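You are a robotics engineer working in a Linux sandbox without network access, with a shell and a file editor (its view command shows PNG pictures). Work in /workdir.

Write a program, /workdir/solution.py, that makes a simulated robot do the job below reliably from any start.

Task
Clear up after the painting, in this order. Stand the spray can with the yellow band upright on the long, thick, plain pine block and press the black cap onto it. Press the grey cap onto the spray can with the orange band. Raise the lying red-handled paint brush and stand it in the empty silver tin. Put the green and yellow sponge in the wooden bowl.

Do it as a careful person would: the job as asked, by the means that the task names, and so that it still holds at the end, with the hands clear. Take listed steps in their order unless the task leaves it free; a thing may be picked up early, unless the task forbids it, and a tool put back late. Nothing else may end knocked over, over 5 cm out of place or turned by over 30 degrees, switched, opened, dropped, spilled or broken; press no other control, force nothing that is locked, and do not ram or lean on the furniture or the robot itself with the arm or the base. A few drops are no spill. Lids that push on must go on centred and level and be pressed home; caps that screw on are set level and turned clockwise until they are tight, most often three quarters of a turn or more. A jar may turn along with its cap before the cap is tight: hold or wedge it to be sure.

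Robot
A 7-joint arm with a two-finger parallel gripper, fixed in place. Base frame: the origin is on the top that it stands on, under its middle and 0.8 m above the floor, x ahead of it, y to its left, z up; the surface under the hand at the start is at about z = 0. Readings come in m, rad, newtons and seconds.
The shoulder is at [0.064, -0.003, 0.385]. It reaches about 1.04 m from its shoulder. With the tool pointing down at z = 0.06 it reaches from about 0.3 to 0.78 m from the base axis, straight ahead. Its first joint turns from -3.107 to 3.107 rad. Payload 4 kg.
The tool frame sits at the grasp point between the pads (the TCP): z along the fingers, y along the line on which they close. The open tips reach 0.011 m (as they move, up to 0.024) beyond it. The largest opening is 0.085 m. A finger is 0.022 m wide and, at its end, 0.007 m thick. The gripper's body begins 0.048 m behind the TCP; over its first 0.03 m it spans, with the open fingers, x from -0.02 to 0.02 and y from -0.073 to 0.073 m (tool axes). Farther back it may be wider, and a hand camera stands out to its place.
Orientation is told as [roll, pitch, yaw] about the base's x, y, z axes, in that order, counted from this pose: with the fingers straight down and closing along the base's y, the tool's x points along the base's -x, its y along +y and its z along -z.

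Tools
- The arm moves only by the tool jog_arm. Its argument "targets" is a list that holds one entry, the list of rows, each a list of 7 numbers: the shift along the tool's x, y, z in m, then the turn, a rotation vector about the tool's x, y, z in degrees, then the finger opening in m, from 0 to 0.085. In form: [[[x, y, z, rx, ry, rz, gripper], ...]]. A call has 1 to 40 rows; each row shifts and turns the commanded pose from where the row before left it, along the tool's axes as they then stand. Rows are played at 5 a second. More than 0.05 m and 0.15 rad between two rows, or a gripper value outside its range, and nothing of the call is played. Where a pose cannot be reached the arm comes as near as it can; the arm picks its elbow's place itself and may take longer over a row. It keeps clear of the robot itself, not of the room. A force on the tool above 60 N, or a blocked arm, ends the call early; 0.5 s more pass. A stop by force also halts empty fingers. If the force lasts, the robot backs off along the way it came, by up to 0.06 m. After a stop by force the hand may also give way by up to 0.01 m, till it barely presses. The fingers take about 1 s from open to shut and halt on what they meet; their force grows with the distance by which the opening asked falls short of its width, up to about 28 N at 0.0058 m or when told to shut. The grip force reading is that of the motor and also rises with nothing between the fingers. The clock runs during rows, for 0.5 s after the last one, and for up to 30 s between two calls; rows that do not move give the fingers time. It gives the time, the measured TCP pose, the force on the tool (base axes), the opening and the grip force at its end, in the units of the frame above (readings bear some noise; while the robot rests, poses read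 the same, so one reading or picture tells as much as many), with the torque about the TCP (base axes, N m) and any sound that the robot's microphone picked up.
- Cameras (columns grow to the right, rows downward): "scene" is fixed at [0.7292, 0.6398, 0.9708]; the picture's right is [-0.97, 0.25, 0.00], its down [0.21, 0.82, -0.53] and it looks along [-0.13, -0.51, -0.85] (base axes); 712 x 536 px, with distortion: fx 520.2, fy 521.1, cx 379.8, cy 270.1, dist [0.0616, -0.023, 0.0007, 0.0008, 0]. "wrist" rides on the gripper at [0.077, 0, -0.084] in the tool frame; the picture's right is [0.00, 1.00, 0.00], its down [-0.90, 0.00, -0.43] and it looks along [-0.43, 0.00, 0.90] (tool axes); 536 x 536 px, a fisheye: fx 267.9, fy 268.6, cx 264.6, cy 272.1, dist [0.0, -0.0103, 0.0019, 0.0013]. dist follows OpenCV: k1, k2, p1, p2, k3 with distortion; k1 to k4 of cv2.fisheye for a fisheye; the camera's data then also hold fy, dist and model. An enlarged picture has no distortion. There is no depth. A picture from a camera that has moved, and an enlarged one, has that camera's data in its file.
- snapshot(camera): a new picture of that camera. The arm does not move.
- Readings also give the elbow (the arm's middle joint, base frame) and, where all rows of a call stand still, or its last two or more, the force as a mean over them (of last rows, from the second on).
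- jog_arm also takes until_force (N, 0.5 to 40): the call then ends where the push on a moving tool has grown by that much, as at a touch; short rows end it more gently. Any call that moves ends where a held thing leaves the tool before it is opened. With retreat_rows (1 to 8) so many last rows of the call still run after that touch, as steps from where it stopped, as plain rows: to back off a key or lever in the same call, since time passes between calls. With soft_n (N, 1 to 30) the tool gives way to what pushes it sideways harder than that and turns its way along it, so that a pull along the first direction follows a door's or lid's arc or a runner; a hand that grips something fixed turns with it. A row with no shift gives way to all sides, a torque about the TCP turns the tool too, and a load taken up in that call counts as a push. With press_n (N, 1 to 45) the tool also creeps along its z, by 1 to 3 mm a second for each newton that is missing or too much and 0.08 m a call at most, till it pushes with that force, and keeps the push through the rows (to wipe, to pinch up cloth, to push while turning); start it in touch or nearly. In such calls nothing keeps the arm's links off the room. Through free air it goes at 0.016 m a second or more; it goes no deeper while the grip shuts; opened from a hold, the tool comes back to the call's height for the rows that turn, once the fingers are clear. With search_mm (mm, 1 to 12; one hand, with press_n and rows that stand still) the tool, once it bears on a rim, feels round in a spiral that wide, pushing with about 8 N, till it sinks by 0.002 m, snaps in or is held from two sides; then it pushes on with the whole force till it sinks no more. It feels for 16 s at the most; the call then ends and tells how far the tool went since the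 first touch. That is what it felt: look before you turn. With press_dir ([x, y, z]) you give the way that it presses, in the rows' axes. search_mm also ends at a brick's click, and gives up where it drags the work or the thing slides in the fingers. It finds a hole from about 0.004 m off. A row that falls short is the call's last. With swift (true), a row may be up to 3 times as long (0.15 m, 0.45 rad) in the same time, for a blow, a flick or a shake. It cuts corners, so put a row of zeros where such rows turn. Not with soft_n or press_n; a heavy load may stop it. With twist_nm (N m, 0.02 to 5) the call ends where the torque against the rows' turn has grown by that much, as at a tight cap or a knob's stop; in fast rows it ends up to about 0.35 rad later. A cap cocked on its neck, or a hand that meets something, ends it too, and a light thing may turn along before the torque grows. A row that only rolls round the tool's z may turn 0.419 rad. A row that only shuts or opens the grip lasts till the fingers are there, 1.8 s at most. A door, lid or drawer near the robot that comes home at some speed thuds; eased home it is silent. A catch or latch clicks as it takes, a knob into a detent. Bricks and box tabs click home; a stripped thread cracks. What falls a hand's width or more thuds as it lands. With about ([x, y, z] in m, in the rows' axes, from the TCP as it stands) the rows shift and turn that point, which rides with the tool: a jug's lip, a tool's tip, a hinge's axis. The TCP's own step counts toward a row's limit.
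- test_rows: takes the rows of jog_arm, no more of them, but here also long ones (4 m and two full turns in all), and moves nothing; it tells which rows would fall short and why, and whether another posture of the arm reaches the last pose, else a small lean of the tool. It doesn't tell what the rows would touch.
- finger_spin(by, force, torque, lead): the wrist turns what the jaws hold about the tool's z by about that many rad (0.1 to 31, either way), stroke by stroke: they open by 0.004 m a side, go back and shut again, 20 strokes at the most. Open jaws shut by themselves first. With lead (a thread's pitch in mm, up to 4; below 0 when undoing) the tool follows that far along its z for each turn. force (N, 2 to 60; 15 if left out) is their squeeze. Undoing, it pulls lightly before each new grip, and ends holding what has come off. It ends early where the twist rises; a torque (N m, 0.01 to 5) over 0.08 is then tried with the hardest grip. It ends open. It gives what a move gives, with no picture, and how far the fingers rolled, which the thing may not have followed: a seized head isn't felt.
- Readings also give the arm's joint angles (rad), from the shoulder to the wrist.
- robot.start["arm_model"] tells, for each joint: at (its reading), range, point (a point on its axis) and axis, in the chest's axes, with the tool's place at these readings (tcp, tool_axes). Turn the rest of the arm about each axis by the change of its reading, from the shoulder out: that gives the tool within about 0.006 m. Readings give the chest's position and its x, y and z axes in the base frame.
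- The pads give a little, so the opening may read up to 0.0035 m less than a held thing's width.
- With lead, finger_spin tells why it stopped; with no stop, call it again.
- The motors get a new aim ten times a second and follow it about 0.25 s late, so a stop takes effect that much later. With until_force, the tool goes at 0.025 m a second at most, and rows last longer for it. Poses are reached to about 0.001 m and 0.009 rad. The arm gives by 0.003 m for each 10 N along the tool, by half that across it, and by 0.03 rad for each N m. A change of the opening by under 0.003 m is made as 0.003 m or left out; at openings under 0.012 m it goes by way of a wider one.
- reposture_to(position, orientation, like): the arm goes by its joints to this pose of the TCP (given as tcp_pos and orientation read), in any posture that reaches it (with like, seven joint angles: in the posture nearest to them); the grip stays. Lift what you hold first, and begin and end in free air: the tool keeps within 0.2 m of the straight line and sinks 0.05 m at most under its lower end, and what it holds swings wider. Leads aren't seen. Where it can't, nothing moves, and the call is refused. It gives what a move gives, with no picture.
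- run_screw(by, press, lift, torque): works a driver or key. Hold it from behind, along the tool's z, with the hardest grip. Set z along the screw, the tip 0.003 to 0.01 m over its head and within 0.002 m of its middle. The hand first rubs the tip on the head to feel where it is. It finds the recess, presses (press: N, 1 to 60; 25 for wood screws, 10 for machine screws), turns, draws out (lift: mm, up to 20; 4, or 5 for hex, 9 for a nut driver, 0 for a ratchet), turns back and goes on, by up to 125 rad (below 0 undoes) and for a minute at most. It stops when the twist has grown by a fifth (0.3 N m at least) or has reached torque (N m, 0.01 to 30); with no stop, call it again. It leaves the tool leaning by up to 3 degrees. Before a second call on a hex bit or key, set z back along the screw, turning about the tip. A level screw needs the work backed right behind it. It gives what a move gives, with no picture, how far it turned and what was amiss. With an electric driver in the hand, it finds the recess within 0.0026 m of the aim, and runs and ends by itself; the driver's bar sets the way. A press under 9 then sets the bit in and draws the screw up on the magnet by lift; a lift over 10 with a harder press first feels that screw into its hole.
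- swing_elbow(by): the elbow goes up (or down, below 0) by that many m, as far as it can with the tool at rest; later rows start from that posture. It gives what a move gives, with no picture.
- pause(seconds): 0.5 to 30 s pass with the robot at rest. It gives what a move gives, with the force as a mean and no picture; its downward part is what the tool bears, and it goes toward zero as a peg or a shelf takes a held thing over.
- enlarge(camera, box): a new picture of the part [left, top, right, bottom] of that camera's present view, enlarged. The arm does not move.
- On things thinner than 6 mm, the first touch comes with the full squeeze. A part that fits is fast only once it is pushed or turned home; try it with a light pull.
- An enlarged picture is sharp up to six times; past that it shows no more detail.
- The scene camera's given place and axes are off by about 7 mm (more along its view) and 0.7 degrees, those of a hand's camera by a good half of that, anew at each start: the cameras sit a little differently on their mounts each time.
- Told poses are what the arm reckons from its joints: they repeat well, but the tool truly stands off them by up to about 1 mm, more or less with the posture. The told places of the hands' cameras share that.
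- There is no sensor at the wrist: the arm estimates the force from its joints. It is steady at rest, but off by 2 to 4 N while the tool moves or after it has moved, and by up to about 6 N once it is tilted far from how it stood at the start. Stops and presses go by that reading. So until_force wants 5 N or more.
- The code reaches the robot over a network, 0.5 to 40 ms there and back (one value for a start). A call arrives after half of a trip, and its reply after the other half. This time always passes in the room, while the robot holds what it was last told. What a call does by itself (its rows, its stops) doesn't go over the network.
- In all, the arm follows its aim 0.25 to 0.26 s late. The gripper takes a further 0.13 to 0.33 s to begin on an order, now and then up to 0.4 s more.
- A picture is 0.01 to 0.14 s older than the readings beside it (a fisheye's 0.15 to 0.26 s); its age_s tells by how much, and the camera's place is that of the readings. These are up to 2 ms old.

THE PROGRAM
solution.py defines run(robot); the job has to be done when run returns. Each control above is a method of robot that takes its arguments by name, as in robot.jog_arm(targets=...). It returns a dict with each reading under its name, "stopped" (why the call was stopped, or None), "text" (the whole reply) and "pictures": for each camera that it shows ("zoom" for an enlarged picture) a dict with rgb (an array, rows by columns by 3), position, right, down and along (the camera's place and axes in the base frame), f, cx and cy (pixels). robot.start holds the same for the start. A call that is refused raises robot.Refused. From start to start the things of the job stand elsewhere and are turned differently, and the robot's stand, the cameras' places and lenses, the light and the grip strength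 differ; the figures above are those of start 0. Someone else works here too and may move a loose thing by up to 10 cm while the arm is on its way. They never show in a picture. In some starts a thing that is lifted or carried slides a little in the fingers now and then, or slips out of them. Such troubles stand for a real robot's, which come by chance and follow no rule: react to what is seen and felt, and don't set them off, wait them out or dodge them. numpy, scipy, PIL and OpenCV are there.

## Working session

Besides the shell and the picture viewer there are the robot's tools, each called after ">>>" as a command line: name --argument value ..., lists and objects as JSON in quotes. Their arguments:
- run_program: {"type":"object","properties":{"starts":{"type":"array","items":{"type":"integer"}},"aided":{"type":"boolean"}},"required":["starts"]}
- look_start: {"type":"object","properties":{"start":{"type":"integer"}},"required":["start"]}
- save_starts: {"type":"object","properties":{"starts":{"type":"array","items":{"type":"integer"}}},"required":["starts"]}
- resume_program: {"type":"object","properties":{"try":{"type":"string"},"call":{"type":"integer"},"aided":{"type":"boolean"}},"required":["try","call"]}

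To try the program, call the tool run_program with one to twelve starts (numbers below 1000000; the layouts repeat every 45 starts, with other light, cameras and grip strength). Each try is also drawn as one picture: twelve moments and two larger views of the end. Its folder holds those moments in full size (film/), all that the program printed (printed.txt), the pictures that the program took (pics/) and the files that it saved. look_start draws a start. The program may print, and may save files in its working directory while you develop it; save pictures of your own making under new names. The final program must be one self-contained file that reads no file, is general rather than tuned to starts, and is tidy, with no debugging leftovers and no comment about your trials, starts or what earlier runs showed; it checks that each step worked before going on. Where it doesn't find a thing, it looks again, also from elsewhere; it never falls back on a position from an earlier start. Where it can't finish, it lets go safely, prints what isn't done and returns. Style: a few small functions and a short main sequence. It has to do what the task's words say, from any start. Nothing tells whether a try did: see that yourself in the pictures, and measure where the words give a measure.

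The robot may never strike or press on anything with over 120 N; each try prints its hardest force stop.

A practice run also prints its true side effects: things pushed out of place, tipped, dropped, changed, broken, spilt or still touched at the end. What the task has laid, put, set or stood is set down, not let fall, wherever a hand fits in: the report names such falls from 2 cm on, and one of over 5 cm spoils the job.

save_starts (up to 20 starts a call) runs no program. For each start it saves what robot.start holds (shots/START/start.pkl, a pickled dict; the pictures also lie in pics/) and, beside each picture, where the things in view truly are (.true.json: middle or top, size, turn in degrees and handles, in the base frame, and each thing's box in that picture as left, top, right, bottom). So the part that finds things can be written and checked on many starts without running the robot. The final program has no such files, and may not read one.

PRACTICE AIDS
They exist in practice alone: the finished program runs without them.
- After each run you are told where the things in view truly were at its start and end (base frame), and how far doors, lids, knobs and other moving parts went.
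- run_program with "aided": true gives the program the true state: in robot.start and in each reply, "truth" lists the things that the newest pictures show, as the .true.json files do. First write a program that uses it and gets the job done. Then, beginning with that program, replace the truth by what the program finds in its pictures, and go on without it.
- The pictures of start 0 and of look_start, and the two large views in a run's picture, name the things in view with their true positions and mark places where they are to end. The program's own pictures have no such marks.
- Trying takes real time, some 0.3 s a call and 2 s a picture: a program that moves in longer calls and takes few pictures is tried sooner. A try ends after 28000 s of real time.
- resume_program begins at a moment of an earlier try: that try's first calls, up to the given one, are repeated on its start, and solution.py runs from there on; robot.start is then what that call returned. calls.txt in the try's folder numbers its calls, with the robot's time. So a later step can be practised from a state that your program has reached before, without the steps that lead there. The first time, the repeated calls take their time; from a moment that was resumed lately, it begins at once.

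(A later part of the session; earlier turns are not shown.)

```bash
cd /workdir && cat parts/00_head* parts/10_geom* parts/20_arm* parts/25_shape*
```

```text
"""Clear up after the painting: cap both spray cans, stand the brush in the tin, put the sponge in the bowl.

The hand camera surveys the bench first. That calibrates both cameras, maps the obstacles in stereo and
finds the things by their shapes and colours. Each move is checked against the map before it is played,
each thing is looked at again as the hand closes in, and each step is checked before the next begins.
Poses are 4 x 4 matrices in the base frame; lengths are in m, angles in rad.
"""
import copy
import functools
import itertools
from dataclasses import dataclass

import cv2
import numpy as np
from scipy import ndimage
from scipy.optimize import least_squares, linear_sum_assignment
from scipy.sparse.csgraph import dijkstra
from scipy.spatial import cKDTree, distance_matrix
from scipy.spatial.transform import Rotation

UP = np.array([0.0, 0.0, 1.0])
OPEN = 0.085


class Trouble(Exception):
    """A step went wrong. It may be tried again, but this counts for `weight` tries."""

    def __init__(self, text, weight=1):
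        super().__init__(text)
        self.weight = weight


# ---------------------------------------------------------------- poses

def frame(position=(0, 0, 0), turn=(0, 0, 0)):
    """The pose with this position and rotation vector."""
    pose = np.eye(4)
    pose[:3, :3] = cv2.Rodrigues(np.array(turn, float))[0]
    pose[:3, 3] = position
    return pose


def carry(pose, points):
    return np.asarray(points) @ pose[:3, :3].T + pose[:3, 3]


def shifted(pose, shift):
    return frame(shift) @ pose


def turn_of(matrix):
    return Rotation.from_matrix(matrix[:3, :3]).as_rotvec()


def gap(a, b):
    """Distance and angle between two poses."""
    return np.linalg.norm(a[:3, 3] - b[:3, 3]), np.linalg.norm(turn_of(a[:3, :3].T @ b[:3, :3]))


def between(a, b, share):
    pose = a @ frame(turn=share * turn_of(a[:3, :3].T @ b[:3, :3]))
    pose[:3, 3] = a[:3, 3] + share * (b[:3, 3] - a[:3, 3])
    return pose


def aim(position, heading, tilt):
    """Tool pose that leans from straight down towards a heading, with the hand camera on that side."""
    return frame(position, heading * UP) @ frame(turn=(0, -tilt, 0)) @ frame(turn=(np.pi, 0, 0))


def frames(shifts, turns):
    """Many poses at once."""
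    poses = np.tile(np.eye(4), (len(shifts), 1, 1))
    poses[:, :3, :3], poses[:, :3, 3] = Rotation.from_rotvec(turns).as_matrix(), shifts
    return poses


def grid_of(radius, step):
    """Level points, evenly spaced, that fill a disc round the origin."""
    x, y = np.meshgrid(*[step * np.arange(-int(radius / step), int(radius / step) + 1)] * 2)
    return np.dstack([x, y, 0 * x])[np.hypot(x, y) <= radius]


def thinned(points, step, least=1):
    """One point for each cube of this size that holds at least so many."""
    points = points.reshape(-1, 3)
    cubes = np.round(points / step).astype(np.int64) @ [1 << 40, 1 << 20, 1]
    _, first, counts = np.unique(cubes, return_index=True, return_counts=True)
    return points[first[counts >= least]]


def unit(vectors):
    return vectors / (np.linalg.norm(vectors, axis=-1, keepdims=True) + 1e-12)


def wrap(angle):
    return (angle + np.pi) % (2 * np.pi) - np.pi


# ---------------------------------------------------------------- the arm's geometry

HAND = np.array([*[[0.007, y, -0.06, 0.014] for y in (-0.014, 0, 0.014)],
                 [0, 0.018, -0.082, 0.034], [0, -0.018, -0.082, 0.034], [0, 0, -0.105, 0.041], [0, 0, -0.135, 0.043],
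                 [0, 0, -0.165, 0.043], [0, 0, -0.2, 0.045], [0, 0, -0.235, 0.047], [0, 0, -0.27, 0.052],
                 [0.082, 0, -0.097, 0.026], [0.052, 0, -0.11, 0.02], [-0.04, 0, -0.13, 0.022],
                 [0.055, 0.028, -0.165, 0.026], [0.055, 0, -0.165, 0.028], [0.055, -0.028, -0.165, 0.026]])
SWEEP = np.array([0.7, 0.7, 0.3, 0.5, 0.25, 0.3, 0.12])  # m that the hand goes for a rad of each joint


def tip_reach(opening):
    """How far the finger tips reach beyond the TCP."""
    return 0.024 - 0.013 * (opening / OPEN) ** 2.5


def hand_balls(opening):
    """Balls (x, y, z, radius) in the tool frame that cover the hand."""
    y, tip = opening / 2, tip_reach(opening)
    finger = np.array([[0.006, y + 0.004, tip - 0.006, 0.006], [-0.006, y + 0.004, tip - 0.006, 0.006],
                       [0, y + 0.004, tip - 0.022, 0.012], [0, y + 0.009, tip - 0.042, 0.015],
                       [0, 0.6 * y + 0.029, tip - 0.058, 0.019], [0, 0.3 * y + 0.04, -0.07, 0.02]])
    return np.vstack([finger, finger * [1, -1, 1, 1], HAND])


class Arm:
    """Forward and inverse kinematics from the robot's own arm model."""

    def __init__(self, start):
        model, chest = start["arm_model"], np.array(start["chest position"])
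        self.at, self.limits = np.array(model["at"]), np.array(model["range"])
        self.points, self.axes = np.array(model["point"]) + chest, unit(np.array(model["axis"]))
        self.tool = frame(np.array(model["tcp"]) + chest, turn_of(np.array(model["tool_axes"]).T))
        tool, points, _ = self.forward(np.zeros(7))
        self.shoulder = np.array([*points[0, :2], points[1, 2]])
        self.lengths = np.diff([points[1, 2], points[3, 2], points[5, 2], tool[2, 3]])
        self.upright = tool[:3, :3]

    def forward(self, joints):
        """Tool pose, and a point and the direction of each joint's axis."""
        moved, points, axes = np.eye(4), [], []
        for point, axis, angle in zip(self.points, self.axes, joints - self.at):
            points.append(carry(moved, point))
            axes.append(moved[:3, :3] @ axis)
            step = frame(turn=axis * angle)
            step[:3, 3] = point - step[:3, :3] @ point
            moved = moved @ step
        return moved @ self.tool, np.array(points), np.array(axes)

    def heading(self, position):
        return np.arctan2(position[1] - self.shoulder[1], position[0] - self.shoulder[0])

    def radius(self, position):
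        return np.linalg.norm(position[:2] - self.shoulder[:2])

    def polar(self, heading, radius, height):
        return np.array([*(self.shoulder[:2] + radius * np.array([np.cos(heading), np.sin(heading)])), height])

    def within(self, joints, margin=0.04):
        return bool(np.all((joints > self.limits[:, 0] + margin) & (joints < self.limits[:, 1] - margin)))

    def postures(self, pose):
        """Joint angles that reach a pose with the elbow up, the least twisted wrist first."""
        upper, fore, hand = self.lengths
        wrist = pose[:3, 3] - hand * pose[:3, 2] - self.shoulder
        cosine = (wrist @ wrist - upper ** 2 - fore ** 2) / (2 * upper * fore)
        if abs(cosine) > 0.98:
            return []
        elbow, base = np.arccos(cosine), np.arctan2(wrist[1], wrist[0])
        lean = np.arctan2(np.hypot(*wrist[:2]), wrist[2]) - np.arctan2(fore * np.sin(elbow), upper + fore * cosine)
        forearm = frame(turn=base * UP) @ frame(turn=(0, lean + elbow, 0))
        rest = forearm[:3, :3].T @ pose[:3, :3] @ self.upright.T
        twist = np.arctan2(rest[1, 2], rest[0, 2])
        roll = np.arctan2(rest[1, 0] - rest[0, 1], rest[0, 0] + rest[1, 1]) - twist
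        bend = np.arccos(np.clip(rest[2, 2], -1, 1))
        both = [np.array([base, lean, 0, elbow, wrap(flip - twist), bend * np.cos(flip), wrap(flip - roll)])
                for flip in (0, np.pi)]
        return sorted((q for q in both if self.within(q, 0.08)), key=lambda q: abs(q[4]) + 0.5 * abs(q[6]))

    def follow(self, joints, goal):
        """The postures that the arm passes on a straight jog to a pose; None if it would fall short."""
        begin = self.forward(joints)[0]
        distance, angle = gap(begin, goal)
        path = []
        for share in np.linspace(0, 1, int(max(distance / 0.012, angle / 0.06)) + 2)[1:]:
            wanted = between(begin, goal, share)
            for _ in range(8):
                tool, points, axes = self.forward(joints)
                error = np.r_[wanted[:3, 3] - tool[:3, 3], turn_of(wanted[:3, :3] @ tool[:3, :3].T)]
                if np.abs(error).max() < 5e-4:
                    break
                jacobian = np.r_[np.cross(axes, tool[:3, 3] - points).T, axes.T]
                joints = joints + jacobian.T @ np.linalg.solve(jacobian @ jacobian.T + 1e-4 * np.eye(6), error)
            if np.abs(error).max() > 2e-3 or not self.within(joints, 0.01):
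                return None
            path.append(joints)
        return path

    def balls(self, joints, tool_balls):
        """Balls in the base frame that cover the links, followed by the given ones of the tool."""
        tool, points, _ = self.forward(joints)
        links = np.vstack([np.linspace(points[1], points[3], 9)[3:], np.linspace(points[3], points[5], 8)[1:]])
        radii = [0.052] * 4 + [0.06, 0.066, 0.06] + [0.05] * 4 + [0.054, 0.06]
        return np.vstack([np.c_[links, radii], np.c_[carry(tool, tool_balls[:, :3]), tool_balls[:, 3]]])


# ---------------------------------------------------------------- what the things look like

class Shape:
    """A solid made of stacked outlines, kept as samples of its painted faces and of the edges between them."""

    def __init__(self, rings, paint, symmetry, hollow=False):
        self.symmetry = symmetry
        walls = np.hstack([rings, rings[:, :1]])[:-2 if hollow else None]
        self.skin = thinned(ndimage.zoom(walls, (8, 5, 1), order=1), 0.006)
        self.height, self.radius = rings[..., 2].max(), np.hypot(rings[..., 0], rings[..., 1]).max()
        ahead = np.roll(rings, -1, axis=1)
        centres = (rings[:-1] + rings[1:] + ahead[:-1] + ahead[1:]) / 4
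        normals = np.cross(ahead[1:] - rings[:-1], rings[1:] - ahead[:-1]) / 2
        self.faces, self.areas = centres.reshape(-1, 3), np.linalg.norm(normals, axis=-1).ravel()
        self.normals = unit(normals).reshape(-1, 3)
        self.paints = np.array([paint(*face) for face in self.faces])
        index = np.arange(len(self.faces)).reshape(centres.shape[:2])
        tails = np.vstack([rings[1:-1].reshape(-1, 3), ahead[:-1].reshape(-1, 3)])
        heads = np.vstack([ahead[1:-1].reshape(-1, 3), ahead[1:].reshape(-1, 3)])
        self.edges, self.tangents = (tails + heads) / 2, heads - tails
        self.lengths = np.linalg.norm(self.tangents, axis=1)
        a, b = self.sides = np.array([np.r_[index[:-1].ravel(), index.ravel()],
                                      np.r_[index[1:].ravel(), np.roll(index, -1, axis=1).ravel()]])
        self.marked = (self.paints[a] != self.paints[b]) | (np.sum(self.normals[a] * self.normals[b], 1) < 0.3)


def lathe(profile, hollow=False):
    """A round shape from rows of radius, height and the paint from there up."""
    around = np.arange(24) * np.pi / 12
    rings = np.array([np.c_[r * np.cos(around), r * np.sin(around), np.full(24, z)] for r, z, _ in profile])
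    middles = np.array([row[:2] for row in profile[:-1]]) / 2 + np.array([row[:2] for row in profile[1:]]) / 2
    return Shape(rings, lambda x, y, z: profile[np.argmin(np.hypot(*(middles - [np.hypot(x, y), z]).T))][2], 0, hollow)


def slab(outline, layers, paint, symmetry):
    """A flat shape from half its outline, as (x, half width), and layers, as (height, share of the width)."""
    x, y = np.vstack([np.array(outline) * [1, -1], outline[-2:0:-1]]).T
    return Shape(np.array([np.c_[x, y * share, np.full(len(x), z)] for z, share in layers]), paint, symmetry)


def can_shape(band):
    return lathe([(0, 0, ""), *[(0.0327, z, "") for z in (0, 0.033, 0.066, 0.1)], (0.0327, 0.133, band),
                  (0.0327, 0.1445, ""), (0.0285, 0.152, ""), (0.0215, 0.158, ""), (0.0158, 0.1635, ""),
                  (0.0158, 0.1665, "steel"), (0.013, 0.1665, ""), (0.008, 0.1635, ""), (0.008, 0.1775, "white"),
                  (0, 0.1775, "")])


def cap_shape(paint):
    return lathe([(0, 0, "dark"), (0.018, 0, "dark"), (0.031, 0, paint), *[(0.033, z, paint) for z in (0, 0.016, 0.032)],
                  (0.0325, 0.049, paint), (0.029, 0.052, paint), (0.018, 0.052, paint), (0, 0.052, "")])


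def sponge_shape(waist, ends):
    side = [(0.046, 0), (0.046, 0.013), (0.046, ends - 0.004), (0.042, ends), (0.028, (waist + 2 * ends) / 3), (0.012, waist)]
    return slab([(-x, y) for x, y in side] + side[::-1],
                [(0, 0), (0, 0.5), (0, 1), (0.026, 1), (0.032, 1), (0.032, 0.5), (0.032, 0)],
                lambda x, y, z: "green" if z > 0.026 else "foam", 2)


def brush_shape(end):
    """The brush, from the tip of its handle as far as x = `end`."""
    side = [(-0.112, 0), (-0.108, 0.009), (-0.099, 0.013), (-0.083, 0.015), (-0.067, 0.014), (-0.05, 0.0118),
            (-0.035, 0.01), (-0.022, 0.012), (-0.01, 0.017), (0.003, 0.0215), (0.016, 0.0245), (0.035, 0.025),
            (0.054, 0.025), (0.072, 0.0255), (0.09, 0.026), (0.108, 0.0265), (0.109, 0.013)]
    return slab([point for point in side if point[0] <= end] + [(end, 0)],
                [(0.002, 0), (0.002, 0.6), (0.006, 1), (0.011, 1), (0.015, 0.6), (0.015, 0)],
                lambda x, y, z: "red" if x < 0.016 else "" if x < 0.054 else "black", 1)


SHAPES = {
    "yellow can": can_shape("yellow"),
    "orange can": can_shape("orange"),
    "black cap": cap_shape("black"),
    "grey cap": cap_shape("grey"),
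    "tin": lathe([(0, 0, ""), (0.0375, 0, ""), (0.0375, 0.037, ""), (0.0375, 0.074, ""), (0.0375, 0.11, "dark"),
                  (0.022, 0.11, "dark"), (0, 0.11, "")], hollow=True),
    "bowl": lathe([(0, 0, "wood"), (0.035, 0, "wood"), (0.055, 0.016, "wood"), (0.066, 0.038, "wood"),
                   (0.069, 0.06, "wood"), (0.04, 0.06, "wood"), (0, 0.06, "")], hollow=True),
    "block": slab([(-0.1, 0), (-0.1, 0.017), *[(x, 0.035) for x in np.linspace(-0.1, 0.1, 9)], (0.1, 0.017), (0.1, 0)],
                  [(0, 0), (0, 1), (0.038, 1), (0.038, 0.5), (0.038, 0)],
                  lambda x, y, z: "pine" if z > 0.03 else "", 2),
    "sponge": sponge_shape(0.031, 0.031),
    "brush": brush_shape(0.109),
}
PINCHED_SPONGE, HANDLE = sponge_shape(0.0235, 0.029), brush_shape(-0.01)
```

```bash
cd /workdir && cat parts/30_view* parts/35_find*
```

```text
# ---------------------------------------------------------------- pictures

OPPONENTS = np.float32([[1 / 3, 1, 0], [1 / 3, -1, 1], [1 / 3, 0, -1]])


@dataclass
class Camera:
    """What has been learnt of a camera: its true pose in the frame of its told one, and how it shows the bench."""
    fix: np.ndarray
    bench: np.ndarray


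class View:
    """A picture with its camera; the balls `hidden_by` cover the parts of it that don't count."""

    def __init__(self, picture, camera, hidden_by):
        self.rgb, self.camera, self.fields = picture["rgb"], camera, {}
        self.told = frame(picture["position"], turn_of(np.c_[picture["right"], picture["down"], picture["along"]]))
        self.focal = np.array([picture["f"], picture.get("fy", picture["f"])])
        self.centre = np.array([picture["cx"], picture["cy"]])
        self.fisheye = picture.get("model") == "fisheye"
        self.dist = np.array(picture.get("dist", np.zeros(5)), float)
        self.mask = self.unhidden(hidden_by)
        self.tones = np.log(self.rgb.astype(np.float32) + 12) @ OPPONENTS

    @property
    def pose(self):
        return self.told @ self.camera.fix

    @property
    def eye(self):
        return self.pose[:3, 3]

    def pixels(self, points):
        """Where points of the base frame fall in the picture."""
        pose = self.pose
        x, y, z = np.moveaxis((points - pose[:3, 3]) @ pose[:3, :3], -1, 0)
        k = self.dist
        if self.fisheye:
            off = np.hypot(x, y) + 1e-9
            angle = np.arctan2(off, z)
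            s = angle * angle
            scale = angle * (1 + s * (k[0] + s * (k[1] + s * (k[2] + s * k[3])))) / off
            x, y = x * scale, y * scale
        else:
            x, y = x / np.maximum(z, 1e-3), y / np.maximum(z, 1e-3)
            s = np.minimum(x * x + y * y, 1.5)
            scale = 1 + s * (k[0] + s * (k[1] + s * k[4]))
            x, y = (x * scale + 2 * k[2] * x * y + k[3] * (s + 2 * x * x),
                    y * scale + 2 * k[3] * x * y + k[2] * (s + 2 * y * y))
        return np.stack([x, y], -1) * self.focal + self.centre

    def unhidden(self, balls):
        """Mask of the pixels that show the room: inside the lens's circle and not behind these balls."""
        mask = np.zeros(self.rgb.shape[:2], np.uint8)
        mask[2:-2, 2:-2] = 1
        if self.fisheye:
            rows, columns = np.indices(mask.shape)
            mask[np.hypot(columns - self.centre[0], rows - self.centre[1]) > 1.05 * self.focal[0]] = 0
        around = np.linspace(0, 2 * np.pi, 24)[:, None]
        for ball in balls:
            way, distance = unit(ball[:3] - self.eye), np.linalg.norm(ball[:3] - self.eye)
            if distance > 1.2 * ball[3] and way @ self.pose[:3, 2] > 0.3:
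                side = unit(np.cross(way, self.pose[:3, 1]))
                ring = np.cos(around) * side + np.sin(around) * np.cross(way, side)
                rim = self.pixels(self.eye + way + np.tan(np.arcsin(ball[3] / distance)) * ring)
                cv2.fillPoly(mask, [np.clip(rim, -5000, 5000).astype(np.int32)], 0)
        return mask

    def past(self, points):
        """This view, less what a solid with these surface points hides."""
        view = copy.copy(self)
        view.mask, view.fields = self.mask.copy(), {}
        cv2.fillConvexPoly(view.mask, cv2.convexHull(np.clip(self.pixels(points), -5000, 5000).astype(np.int32)), 0)
        view.mask = cv2.erode(view.mask, np.ones((5, 5)))
        return view

    def sample(self, image, points, smooth=True):
        """An image of this view, read where the points fall; 0 outside it."""
        pixels = self.pixels(points).astype(np.float32)
        return read(image, pixels, smooth)

    def contours(self, blur):
        """Strength and doubled direction of the picture's edges at a blur (in pixels), and the mask."""
        blur = 0.8 * 2 ** int(np.clip(np.round(np.log2(blur / 0.8)), 0, 4))
        if blur not in self.fields:
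            soft = cv2.GaussianBlur(self.rgb @ OPPONENTS, (0, 0), blur)
            dy, dx = np.gradient(soft * np.float32(2.5 * np.hypot(blur, 1) / np.exp(self.camera.bench[0])), axis=(0, 1))
            xx, yy, xy = (dx * dx).sum(2), (dy * dy).sum(2), (dx * dy).sum(2)
            nearby = cv2.dilate(xx + yy, np.ones((2 * int(blur + 1.5) + 1,) * 2)) + np.float32(0.1 ** 2)
            self.fields[blur] = np.dstack([(yy - xx) / nearby, -2 * xy / nearby, np.ones_like(xx)]) * self.mask[..., None]
        return self.fields[blur]


def read(image, pixels, smooth=True):
    """An image's values at an array of (column, row) places."""
    flat = np.asarray(pixels, np.float32).reshape(-1, 2)
    padded = np.vstack([flat, np.zeros((512 - len(flat) % 512, 2), np.float32)]).reshape(-1, 512, 2)
    values = cv2.remap(image, padded, None, cv2.INTER_LINEAR if smooth else cv2.INTER_NEAREST)
    return values.reshape(-1, *image.shape[2:])[:len(flat)].reshape(*pixels.shape[:-1], *image.shape[2:])


def grain(rgb, width):
    """The fine texture of a picture, freed of its brightness."""
    light = np.log(cv2.cvtColor(rgb, cv2.COLOR_RGB2GRAY).astype(np.float32) + 10)
    return light - cv2.GaussianBlur(light, (0, 0), width)


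def nearness(view, other, rays):
    """Inverse distance along rays of a view, by stereo with another; NaN where the two don't match."""
    step, span = 1 / 270, 112
    base, length = unit(other.eye - view.eye), np.linalg.norm(other.eye - view.eye)
    side = unit(np.cross(view.pose[:3, 2], base))
    ahead = np.cross(base, side)
    along, around = np.arange(-1.1 - span * step, 1.1, step), np.arange(-1.1, 1.1, step)[:, None, None]
    grid = np.sin(along)[:, None] * base + np.cos(along)[:, None] * (np.cos(around) * ahead + np.sin(around) * side)
    pair = [np.clip(128 + 350 * v.sample(grain(v.rgb, 4) * v.mask, v.eye + grid), 0, 255).astype(np.uint8)
            for v in (view, other)]
    matcher = cv2.StereoSGBM_create(0, span, 5, P1=200, P2=1600, disp12MaxDiff=1, uniquenessRatio=10,
                                    speckleWindowSize=60, speckleRange=1, mode=cv2.STEREO_SGBM_MODE_HH)
    angle = np.arcsin(rays @ base)
    where = np.stack([angle - along[0], np.arctan2(rays @ side, rays @ ahead) + 1.1], -1) / step
    parallax = read(matcher.compute(*pair).astype(np.float32), where, False) * step / 16
    inverse = np.sin(parallax) / (length * np.cos(angle - parallax))
    good = (parallax > 6 * step) & (other.sample(other.mask, view.eye + rays / (inverse[..., None] + 1e-6), False) > 0)
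    return np.where(good, inverse, np.nan)


def surface(view, first, second):
    """The surface points of a view on which two stereo pairs agree, in its camera's axes."""
    x, y = np.meshgrid(*[np.arange(-1.04, 1.04, 1 / 200)] * 2)
    angle = np.hypot(x, y)
    rays = np.stack([x * np.sinc(angle / np.pi), y * np.sinc(angle / np.pi), np.cos(angle)], -1) @ view.pose[:3, :3].T
    a, b = nearness(view, first, rays), nearness(view, second, rays)
    good = (np.abs(a - b) < 0.05 + 0.015 * a) & (view.sample(view.mask, view.eye + rays, False) > 0)
    labels, _ = ndimage.label(good)
    good &= np.bincount(labels.ravel())[labels] >= 12
    return rays[good] @ view.pose[:3, :3] * 2 / (a + b)[good, None]


def bench_matches(views, middle):
    """For each two views, the rays (in camera axes) on which both see the same spots of the bench's grain."""
    step = 0.0015
    x, y = np.meshgrid(*[np.arange(-0.65, 0.65, step)] * 2)
    grid = np.dstack([x, y, 0 * x]) + middle
    flats, masks = [], []
    for view in views:
        pixels = view.pixels(grid).astype(np.float32)
        steep = view.eye[2] > 0.55 * np.linalg.norm(grid - view.eye, axis=-1)
        masks.append(cv2.erode(cv2.remap(view.mask, pixels, None, cv2.INTER_NEAREST) * steep, np.ones((15, 15))))
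        flat = cv2.GaussianBlur(grain(cv2.remap(view.rgb, pixels, None, cv2.INTER_CUBIC), 5), (0, 0), 1)
        flat /= np.sqrt(cv2.GaussianBlur(flat ** 2, (0, 0), 6) + 1e-5)
        flats.append(np.clip(128 + 50 * flat, 0, 255).astype(np.uint8))
    for i, j in itertools.combinations(range(len(views)), 2):
        here = np.argwhere((masks[i] & masks[j])[::20, ::20])[:, ::-1].astype(np.float32) * 20
        if len(here) >= 20:
            there, _, unlike = cv2.calcOpticalFlowPyrLK(flats[i], flats[j], here, None, winSize=(25, 25), maxLevel=2)
            back = cv2.calcOpticalFlowPyrLK(flats[j], flats[i], there, None, winSize=(25, 25), maxLevel=2)[0]
            good = (np.hypot(*(back - here).T) < 0.5) & (np.hypot(*(there - here).T) < 20) & (unlike.ravel() < 26)
            yield [(view, unit(np.c_[spots[good] * step, np.zeros(good.sum())] + grid[0, 0] - view.eye)
                    @ view.pose[:3, :3]) for view, spots in ((views[i], here), (views[j], there))]


def calibrate(views, middle):
    """Correct the views' cameras so that all views agree on the bench top, and note its colour in each."""
    matches = list(bench_matches(views, middle))
    cameras = list({id(view.camera): view.camera for view in views}.values())

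    def landing(view, rays):
        pose = view.pose
        rays = rays @ pose[:3, :3].T
        return pose[:2, 3] - rays[:, :2] * pose[2, 3] / rays[:, 2:]

    def misses(errors):
        for camera, error in zip(cameras, errors.reshape(-1, 6)):
            camera.fix = frame(error[:3], error[3:])
        return np.concatenate([(landing(*a) - landing(*b)).ravel() for a, b in matches] + [0.1 * errors])

    errors = np.zeros(6 * len(cameras))
    for tolerance in (0.003, 0.0007):
        errors = least_squares(misses, errors, loss="cauchy", f_scale=tolerance).x
    misses(errors)
    spots = middle + grid_of(0.3, 0.02)
    for camera in cameras:
        camera.bench = np.median(np.vstack([view.sample(view.tones, spots)[view.sample(view.mask, spots, False) > 0]
                                            for view in views if view.camera is camera]), axis=0)
# ---------------------------------------------------------------- finding things

# Brightness, redness and yellowness against the bench's (as logarithms), and how far each may be off.
PAINTS = {"white": ([0.6, -0.27, -0.43], [0.35, 0.08, 0.1]), "grey": ([0.1, -0.26, -0.44], [0.3, 0.08, 0.12]),
          "black": ([-0.85, -0.16, -0.36], [0.45, 0.13, 0.2]), "dark": ([-0.9, -0.19, -0.34], [0.38, 0.09, 0.15]),
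          "yellow": ([-0.35, 0, 0.85], [0.35, 0.1, 0.35]), "orange": ([-0.15, 0.3, 0.33], [0.35, 0.14, 0.25]),
          "green": ([-0.45, -0.64, -0.16], [0.25, 0.2, 0.12]), "foam": ([-0.25, -0.03, 0.29], [0.3, 0.1, 0.18]),
          "red": ([-0.32, 0.58, -0.36], [0.35, 0.27, 0.18]), "pine": ([0.38, -0.12, -0.16], [0.2, 0.05, 0.07]),
          "wood": ([-0.22, 0.09, 0], [0.35, 0.12, 0.18]), "steel": ([0.45, -0.2, -0.35], [0.6, 0.12, 0.16])}
SURE, FOUND = 0.5, 0.33  # likenesses that leave no doubt, and that will do
RANDOM = np.random.default_rng(0)


def paint_match(view, points, paints):
    """How well the view's colours at the points match the paints, and which of the points it shows."""
    pixels = view.pixels(points)
    off = (read(view.tones, pixels) - view.camera.bench - paints[..., 0, :]) / paints[..., 1, :]
    return 1 / (1 + np.sum(off * off, -1) / 4) ** 2, read(view.mask, pixels, False)


def likeness(shape, poses, views, tolerance):
    """For each pose, how well the shape's edges and paints match the views: about 1 at best, 0 at worst."""
    sums = np.zeros((2, 2, len(poses)))
    painted = np.flatnonzero((shape.paints != "") & (shape.areas > 0))
    paints = np.array([PAINTS[name] for name in shape.paints[painted]])

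    def add(kind, owners, weights, match, shown):
        weights = weights * shown / (np.bincount(owners, weights, len(poses))[owners] + 1e-12)
        sums[kind] += [np.bincount(owners, weights * match, len(poses)), np.bincount(owners, weights, len(poses))]

    def placed(points, owners, which):
        return (points @ poses[:, :3, :3].transpose(0, 2, 1) + poses[:, None, :3, 3])[owners, which]

    for view in views:
        eyes = np.einsum("bi,bij->bj", view.eye - poses[:, :3, 3], poses[:, :3, :3])
        facing = eyes @ shape.normals.T - np.sum(shape.normals * shape.faces, 1)
        a, b = (facing > 0)[:, shape.sides[0]], (facing > 0)[:, shape.sides[1]]
        owners, which = np.nonzero(((a != b) | (shape.marked & a)) & (shape.lengths > 0))
        pixels = view.pixels(placed(shape.edges, owners, which))
        dx, dy = (view.pixels(placed(shape.edges + shape.tangents / 20, owners, which)) - pixels).T
        field = read(view.contours(tolerance * view.focal[0] / np.median(np.linalg.norm(eyes, axis=1))), pixels)
        length = np.hypot(dx, dy) + 1e-9
        add(0, owners, length, (field[:, 0] * (dx * dx - dy * dy) + field[:, 1] * 2 * dx * dy) / length ** 2, field[:, 2])
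        owners, which = np.nonzero(facing[:, painted] > 0)
        add(1, owners, (facing * shape.areas)[owners, painted[which]],
            *paint_match(view, placed(shape.faces[painted], owners, which), paints[which]))
    edges, colours = sums[:, 0] / (sums[:, 1] + 0.15)
    return np.sqrt(np.maximum(edges + 0.05, 0) * (colours + 0.1))


def refine(shape, pose, views, spread, pivot=None, doubt=0):
    """The best pose near a given one, and its score. `spread` tells the play along and about the pivot's axes;
    the score is the likeness, less up to `doubt` for a pose that is far from the given one."""
    spread, count, first = np.array(spread, float), 40 * np.count_nonzero(spread), pose

    def scores_of(poses, tolerance):
        change = np.linalg.norm((poses - first)[:, :3] * [0.07, 0.07, 0.07, 1], axis=(1, 2))
        return likeness(shape, poses, views, tolerance) - doubt * np.minimum(change / 0.025, 1)

    while True:
        axes = frame(carry(pose, shape.height / 2 * UP)) if pivot is None else pivot
        steps = RANDOM.normal(size=(count, 6)) * spread
        steps[0] = 0
        tolerance = max(spread[:3].max(), spread[3:].max() * shape.radius * 0.7)
        trials = axes @ frames(steps[:, :3], steps[:, 3:]) @ np.linalg.inv(axes) @ pose
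        scores = scores_of(trials, min(0.7 * tolerance, 0.006))
        step = np.average(steps[np.argsort(-scores)[:8]], axis=0, weights=np.arange(8, 0, -1))
        pose = axes @ frame(step[:3], step[3:]) @ np.linalg.inv(axes) @ pose
        spread *= 0.7
        if tolerance < 0.0005:
            return pose, scores_of(pose[None], 0.0015)[0]


def likeliest(guesses):
    """The best of some (pose, score)."""
    return max(guesses, key=lambda guess: guess[1])


def is_round(shape, pose):
    """Whether the shape, so posed, looks the same from all sides."""
    return not shape.symmetry and abs(pose[2, 2]) > 0.9


def slide(shape, pose, views):
    """The best pose near a given one, on the same level."""
    return refine(shape, pose, views, [0.005, 0.005, 0, 0, 0, 0 if is_round(shape, pose) else 0.07])


def search(shape, rest, views, spots, count=4):
    """The likeliest few poses of a shape that rests so on one of the spots, with their likeness, best first."""
    yaws = [0.0]
    if not is_round(shape, rest):
        painted = np.flatnonzero((shape.paints != "") & (shape.areas > 0) & (shape.normals @ rest[2, :3] > 0.9))
        tops = carry(rest, shape.faces[painted])
        top = np.argmin(np.linalg.norm(tops[:, :2], axis=1))
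        paint = np.array(PAINTS[shape.paints[painted[top]]])
        match, shown = np.stack([paint_match(view, spots + tops[top, 2] * UP, paint) for view in views], 1)
        spots = spots[np.argsort(-(match * shown).sum(0) / (shown.sum(0) + 0.5))[:300]]
        rest = shifted(rest, -tops[top] * [1, 1, 0])
        yaws = np.arange(0, 2 * np.pi / max(shape.symmetry, 1), np.pi / 16)
    poses = frames(np.repeat(spots, len(yaws), 0), np.outer(np.tile(yaws, len(spots)), UP)) @ rest
    scores = np.concatenate([likeness(shape, part, views, 0.006) for part in np.array_split(poses, len(poses) // 400 + 1)])
    found = []
    for _ in range(count):
        best = poses[np.argmax(scores)]
        scores[np.linalg.norm(poses[:, :3, 3] - best[:3, 3], axis=1) < 0.025] = -1
        found.append(slide(shape, best, views))
    return sorted(found, key=lambda item: -item[1])


def find_all(views, spots):
    """The poses of the things that can be found, shared out so that no two take the same place."""
    found = [(name, *item) for name, shape in SHAPES.items() for item in search(shape, np.eye(4), views, spots)]
    scores, poses = np.zeros((len(SHAPES), len(found))), {}
    for name, pose, score in found:
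        cell = list(SHAPES).index(name), next(k for k, other in enumerate(found) if gap(pose, other[1])[0] < 0.03)
        if score > scores[cell]:
            scores[cell], poses[cell] = score, pose
    cells = zip(*linear_sum_assignment(scores, maximize=True))
    return {name: poses[cell] for name, cell in zip(SHAPES, cells) if scores[cell] > FOUND}
```

```bash
cd /workdir && cat parts/40_hand* parts/50_room*
```

```text
# ---------------------------------------------------------------- driving the robot

FINGERS_DOWN = np.diag([-1.0, 1.0, -1.0])


class Hand:
    """The robot's controls in terms of poses. It keeps the last readings, the poses by which it came down (`trail`),
    and what it holds (`load`), with that thing's pose in the tool frame (`held`) and the grip on it."""

    def __init__(self, robot):
        self.robot, self.reading, self.arm = robot, robot.start, Arm(robot.start)
        self.cameras = {name: Camera(np.eye(4), np.zeros(3)) for name in ("wrist", "scene")}
        self.asked, self.trail = OPEN, []
        self.load = self.held = self.grip = None

    @property
    def joints(self):
        return np.array(self.reading["joint angles"])

    @property
    def pose(self):
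        turn = Rotation.from_euler("xyz", self.reading["orientation"]).as_matrix() @ FINGERS_DOWN
        return frame(self.reading["tcp_pos"], turn_of(turn))

    @property
    def opening(self):
        return self.reading["opening"]

    def holds(self):
        return self.reading["grasp_force"] > 2 and self.opening > 0.008

    def look(self, cameras=("wrist", "scene")):
        self.reading = self.robot.pause(seconds=0.5)
        balls = self.arm.balls(self.joints, hand_balls(self.opening))
        return [View(self.robot.snapshot(camera=name)["pictures"][name], self.cameras[name], balls) for name in cameras]

    def fingers(self, opening):
        self.asked = opening
        self.reading = self.robot.jog_arm(targets=[[[0.0] * 6 + [opening]] * 2])

    def jog(self, goal, pace=0.03, **options):
        """Go straight to a pose at `pace` m a row; returns why the call was stopped, if it was."""
        begin = self.pose
        distance, angle = gap(begin, goal)
        count = min(int(max(distance / pace, angle / 0.09)) + 1, 40)
        poses = [between(begin, goal, share) for share in np.linspace(0, 1, count + 1)]
        steps = [np.linalg.inv(a) @ b for a, b in zip(poses, poses[1:])]
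        rows = [[*step[:3, 3].tolist(), *np.degrees(turn_of(step)).tolist(), self.asked] for step in steps]
        self.reading = self.robot.jog_arm(targets=[rows], **options)
        return self.reading["stopped"]

    def check(self):
        """Raise a Trouble if the last move was stopped or the load is gone."""
        if self.reading["stopped"]:
            raise Trouble(self.reading["stopped"])
        if self.load and not self.holds():
            raise Trouble("it slipped out of the fingers")

    def swing(self, joints):
        """Go to a posture along a straight line in joint space, piece by piece; short pieces keep a load slow."""
        change = np.abs(joints - self.joints)
        pieces = int(max(change.max() / 0.7, change @ SWEEP / 0.3 if self.load else 0)) + 1
        for posture in np.linspace(self.joints, joints, pieces + 1)[1:]:
            pose = self.arm.forward(posture)[0]
            angles = Rotation.from_matrix(pose[:3, :3] @ FINGERS_DOWN).as_euler("xyz")
            try:
                self.reading = self.robot.reposture_to(position=pose[:3, 3].tolist(), orientation=angles.tolist(),
                                                       like=posture.tolist())
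            except self.robot.Refused:
                self.jog(pose)
            self.check()

    def back_out(self):
        """Go back up the way that the hand came down."""
        while self.trail:
            self.jog(self.trail[-1], pace=0.008)
            self.check()
            self.trail.pop()
# ---------------------------------------------------------------- obstacles

LOW = 0.035  # the height over the bench at which things are carried, where nothing is in the way
LIFT, WANDER = [0, -0.12, 0, 0, 0, 0, 0], [0.12, 0.15, 0.05, 0.22, 0.2, 0.25, 0.2]  # a random step of the joints


def stand_points(arm):
    """The robot's own plate, column and pole."""
    def pillar(x, y, radius, top):
        turn, z = np.meshgrid(np.arange(0, 2 * np.pi, 0.3), np.arange(0.1, top, 0.015))
        return np.dstack([x + radius * np.cos(turn), y + radius * np.sin(turn), z]).reshape(-1, 3)

    plate = np.mgrid[-0.1:0.13:0.01, -0.15:0.23:0.01, 0.07:0.11:0.03].reshape(3, -1).T
    return np.vstack([plate, pillar(*arm.shoulder[:2], 0.05, 0.42), pillar(-0.06, 0.175, 0.045, 1.2)])


def solids(points):
    """Obstacle points from stereo points. What is low stands on the bench, what juts out over that is some
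    centimetres thick, and what hangs high goes on up and back."""
    low = points[np.abs(points[:, 2]) < 0.07]
    cells, labels, counts = np.unique(np.round(low[:, :2] / 0.008) @ [1, 1j], return_inverse=True, return_counts=True)
    tops = np.c_[cells.real * 0.008, cells.imag * 0.008, ndimage.median(low[:, 2], labels, np.arange(len(cells)))]
    found = np.vstack([tops[(counts >= 3) & (tops[:, 2] > 0.015)], thinned(points[points[:, 2] > 0.06], 0.008)])
    found = found[cKDTree(found).query(found, k=5)[0][:, -1] < 0.016]
    standing, hanging = found[found[:, 2] < 0.19], thinned(found[found[:, 2] > 0.46], 0.03)
    below = [standing * [1, 1, share] for share in (0.4, 0.6, 0.8)]
    below += [found[found[:, 2] > 0.205 + depth] - depth * UP for depth in (0.02, 0.045)]
    beyond = [hanging + far * way for far in np.arange(0.03, 0.3, 0.03) for way in (UP, unit(hanging * [1, 1, 0]))]
    return np.vstack([found, thinned(np.vstack(below), 0.012), thinned(np.vstack(beyond), 0.03)])


@dataclass
class Way:
    """A way down to a pose of the tool: its stops, as shifts from that pose, and the postures at the first two
    and at the end."""
    cost: float
    pose: np.ndarray
    stops: list
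    top: np.ndarray
    second: np.ndarray
    end: np.ndarray


def strain(joints):
    """How awkward a posture is: a twisted wrist, or joints near their limits."""
    near_limits = [0.6 - joints[3], joints[3] - 2.25, abs(joints[5]) - 1.7, abs(joints[4]) - 2.5, abs(joints[6]) - 2.5]
    return 0.12 * abs(joints[4]) + 0.06 * abs(joints[6]) + 2 * np.maximum(near_limits, 0).sum()


def move_tester(ends, gauge, margin):
    """A function that tells whether a move between two postures keeps a margin; less will do near these ends."""
    at_ends = gauge(ends) - 0.004

    def is_free(a, b):
        path = np.linspace(a, b, int(np.abs(b - a) @ SWEEP / 0.025) + 2)
        needed = np.minimum((at_ends + 0.08 * np.abs(path[:, None] - ends) @ SWEEP).min(1), margin)
        return all(np.all(gauge(path[::every]) > needed[::every]) for every in (7, 1))

    return is_free


def cheapest_path(nodes, costs, is_free):
    """The nodes that follow the first on the cheapest chain of free moves to the second; None if there is none."""
    for _ in range(40):
        onward, path = dijkstra(costs, indices=1, return_predecessors=True)[1], [0]
        while onward[path[-1]] >= 0:
            path.append(onward[path[-1]])
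        closed = [(a, b) for a, b in zip(path, path[1:]) if not is_free(nodes[a], nodes[b])]
        if not closed:
            return list(nodes[path[1:]]) or None
        for a, b in closed:
            costs[a, b] = costs[b, a] = np.inf
    return None


class Room:
    """Where the things of the job and the obstacles are, and ways for the arm between them."""

    def __init__(self, arm, scene):
        self.arm, self.things, self.unsure, self.snapped, self.blocked = arm, {}, set(SHAPES), set(), []
        self.middle = scene["position"] - scene["along"] * scene["position"][2] / scene["along"][2]
        self.clutter, self.bench = cKDTree(stand_points(arm)), None

    def skin(self, name):
        return carry(self.things[name], SHAPES[name].skin)

    def map(self, points):
        """Take stereo points for the obstacles, less those that belong to the known things."""
        for name in self.things:
            skin = self.skin(name)
            apart = cKDTree(skin[:, :2]).query(points[:, :2], distance_upper_bound=0.03)[0]
            points = points[(apart > 0.018) | (points[:, 2] > skin[:, 2].max() + 0.03)]
        self.clutter = cKDTree(np.vstack([stand_points(self.arm), solids(points)]))
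        self.bench = cKDTree(thinned(points[np.abs(points[:, 2]) < 0.008], 0.01, 2))

    def gauge(self, opening, name=None, held=None, host=None):
        """A function that tells how clear postures are. The named thing is no obstacle; `held` is its pose in the
        hand, if it is there, and where `landing` is set it may touch its `host`."""
        hand = hand_balls(opening)
        load = np.zeros((0, 3)) if held is None else carry(held, thinned(SHAPES[name].skin, 0.014))
        balls = np.vstack([hand, np.c_[load, np.full(len(load), 0.002)]])
        trees = [(cKDTree(self.skin(other)), other == host) for other in self.things if other != name]

        def clearances(postures, landing=False):
            body = np.array([self.arm.balls(joints, balls) for joints in postures])
            places, links, robot = body[..., :3], body.shape[1] - len(balls), body.shape[1] - len(load)
            apart = self.clutter.query(places, distance_upper_bound=0.16)[0]
            for tree, is_host in trees:
                part = np.s_[:, :robot if is_host and landing else None]
                apart[part] = np.minimum(apart[part], tree.query(places[part], distance_upper_bound=0.16)[0])
            upper_arm = np.linalg.norm(places[:, links:, None] - places[:, None, :5], axis=-1).min(2) - 0.055
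            apart[:, links:] = np.minimum(apart[:, links:], upper_arm)
            bench = places[..., 2] + 0.02 * (body[..., 3] < 0.013)
            return np.minimum((np.minimum(apart, bench) - body[..., 3]).min(1), 0.09)

        return clearances

    def way_to(self, poses, rises, gauge, limit=np.inf, near=None):
        """The best way to one of these (price, tool pose) that ends with one of these straight drops, or None;
        postures like `near` are preferred."""
        poses = [(price + sum(np.dot(gap(pose, other), (10, 1)) < 0.4 for other in self.blocked), pose)
                 for price, pose in poses]
        ends = [(price + strain(joints) + (0 if near is None else 0.2 * np.abs(joints - near)[4:].sum()), joints, pose)
                for price, pose in poses for joints in self.arm.postures(pose)]
        best = None
        for price, joints, pose in sorted(ends, key=lambda end: end[0]):
            at_end = gauge([joints], True)[0] if price < limit else 0
            for rise, lean in itertools.product(rises, (0, 1, 4)):
                detour = 0.05 * lean + 3 * (rises[0] - rise)
                if at_end < 0.002 or price + detour + np.exp(-at_end / 0.012) > limit - 0.1:
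                    continue
                away = unit(UP - lean * unit(pose[:3, 2] * [1, 1, 0] - 1e-3 * UP)) * (0.08 + 0.015 * lean)
                way = self.way_along(pose, joints, rise, away, gauge)
                if way and way.cost + price + detour < limit:
                    best, limit = way, way.cost + price + detour
                    best.cost = limit
        return best

    def way_along(self, pose, joints, rise, away, gauge):
        """The way to a pose from `away` off the spot that is `rise` above it; None if it isn't clear."""
        descent = self.arm.follow(joints, shifted(pose, rise * UP))
        low = descent and gauge([joints] + descent, True).min()
        approach = low and low > 0.002 and self.arm.follow(descent[-1], shifted(pose, rise * UP + away))
        clear = gauge(approach) if approach else np.zeros(1)
        if clear.min() < 0.002 or clear[-1] < 0.012:
            return None
        stops = [rise * UP + share * away for share in (1, 0.5)]
        stops += [height * UP for height in np.linspace(rise, 0, int(rise / 0.065) + 2)]
        cost = np.exp(-min(low, clear.min()) / 0.012) + np.exp(-clear / 0.02).mean()
        return Way(cost, pose, stops, approach[-1], approach[(len(approach) - 1) // 2], joints)

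    def route(self, begin, end, gauge):
        """Postures by way of which the arm gets clear from one posture to another; None if it finds none."""
        for margin, tries in ((0.04, 150), (0.025, 300), (0.012, 900)):
            corners = self.connect(begin, end, move_tester([begin, end], gauge, margin), tries)
            if corners:
                return corners[1:]
        return None

    def connect(self, begin, end, is_free, tries):
        """Grow chains of free moves from both postures until two meet, and drop the corners that aren't needed."""
        if is_free(begin, end):
            return [begin, end]
        trees = [[begin]], [[end]]
        for side in np.arange(tries) % 2:
            chain = trees[side][int(len(trees[side]) * RANDOM.uniform() ** 2)]
            other = trees[1 - side][RANDOM.integers(len(trees[1 - side]))]
            via = chain[-1] + RANDOM.uniform(0, 0.4) * (other[-1] - chain[-1]) + RANDOM.normal(LIFT, WANDER)
            if self.arm.within(via) and is_free(chain[-1], via):
                trees[side].append(chain + [via])
                if is_free(via, other[-1]):
                    corners = (chain + [via] + other[::-1])[::-1 if side else 1]
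                    for k in range(len(corners) - 2, 0, -1):
                        if is_free(corners[k - 1], corners[k + 1]):
                            del corners[k]
                    return corners
        return None

    def corridor(self, line, load):
        """Postures at several heights and to both sides of a line of poses, for a hand with these points in it."""
        side = unit(np.cross(UP, line[-1][:3, 3] - line[0][:3, 3]))
        for pose in line:
            grounded = shifted(pose, -carry(pose, load)[:, 2].min() * UP)
            for across, height in itertools.product(np.arange(-0.2, 0.21, 0.05), np.arange(LOW, 0.33, 0.04)):
                yield from self.arm.postures(shifted(grounded, across * side + height * UP))

    def low_route(self, begin, end, gauge, load):
        """Like `route`, but in short steps that keep a load low and over bare bench, where a fall does least harm."""
        first, last = self.arm.forward(begin)[0], self.arm.forward(end)[0]
        count = int(max(gap(first, last)[0] / 0.05, np.abs(end - begin).max() / 0.3)) + 2
        for line in ([between(first, last, share) for share in np.linspace(0, 1, count)],
                     [self.arm.forward(joints)[0] for joints in np.linspace(begin, end, count)]):
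            nodes = np.array([begin, end, *self.corridor(line, load)])
            path = cheapest_path(nodes, self.carrying_costs(nodes, gauge, load), move_tester(nodes[:2], gauge, 0.015))
            if path:
                return path
        return self.route(begin, end, gauge)

    def carrying_costs(self, nodes, gauge, load):
        """What it costs to carry a load from each posture to each other one; the first two need not be clear."""
        clear, tools = gauge(nodes), np.array([self.arm.forward(joints)[0] for joints in nodes])
        loads = np.array([carry(tool, load) for tool in tools])
        not_bare = (self.bench.query(loads[:, ::40] * [1, 1, 0])[0] > 0.015).mean(1)
        toll = 1 + 20 * loads[..., 2].min(1).clip(0) * (1 + not_bare) + 4 * np.exp(-clear / 0.025)
        toll[2:][clear[2:] < 0.018] = np.inf
        steps = distance_matrix(tools[:, :3, 3], tools[:, :3, 3]) + 0.04 * distance_matrix(nodes, nodes, p=1)
        return np.where(steps < 0.17, (steps + 0.01) * (toll + toll[:, None]), np.inf)
```

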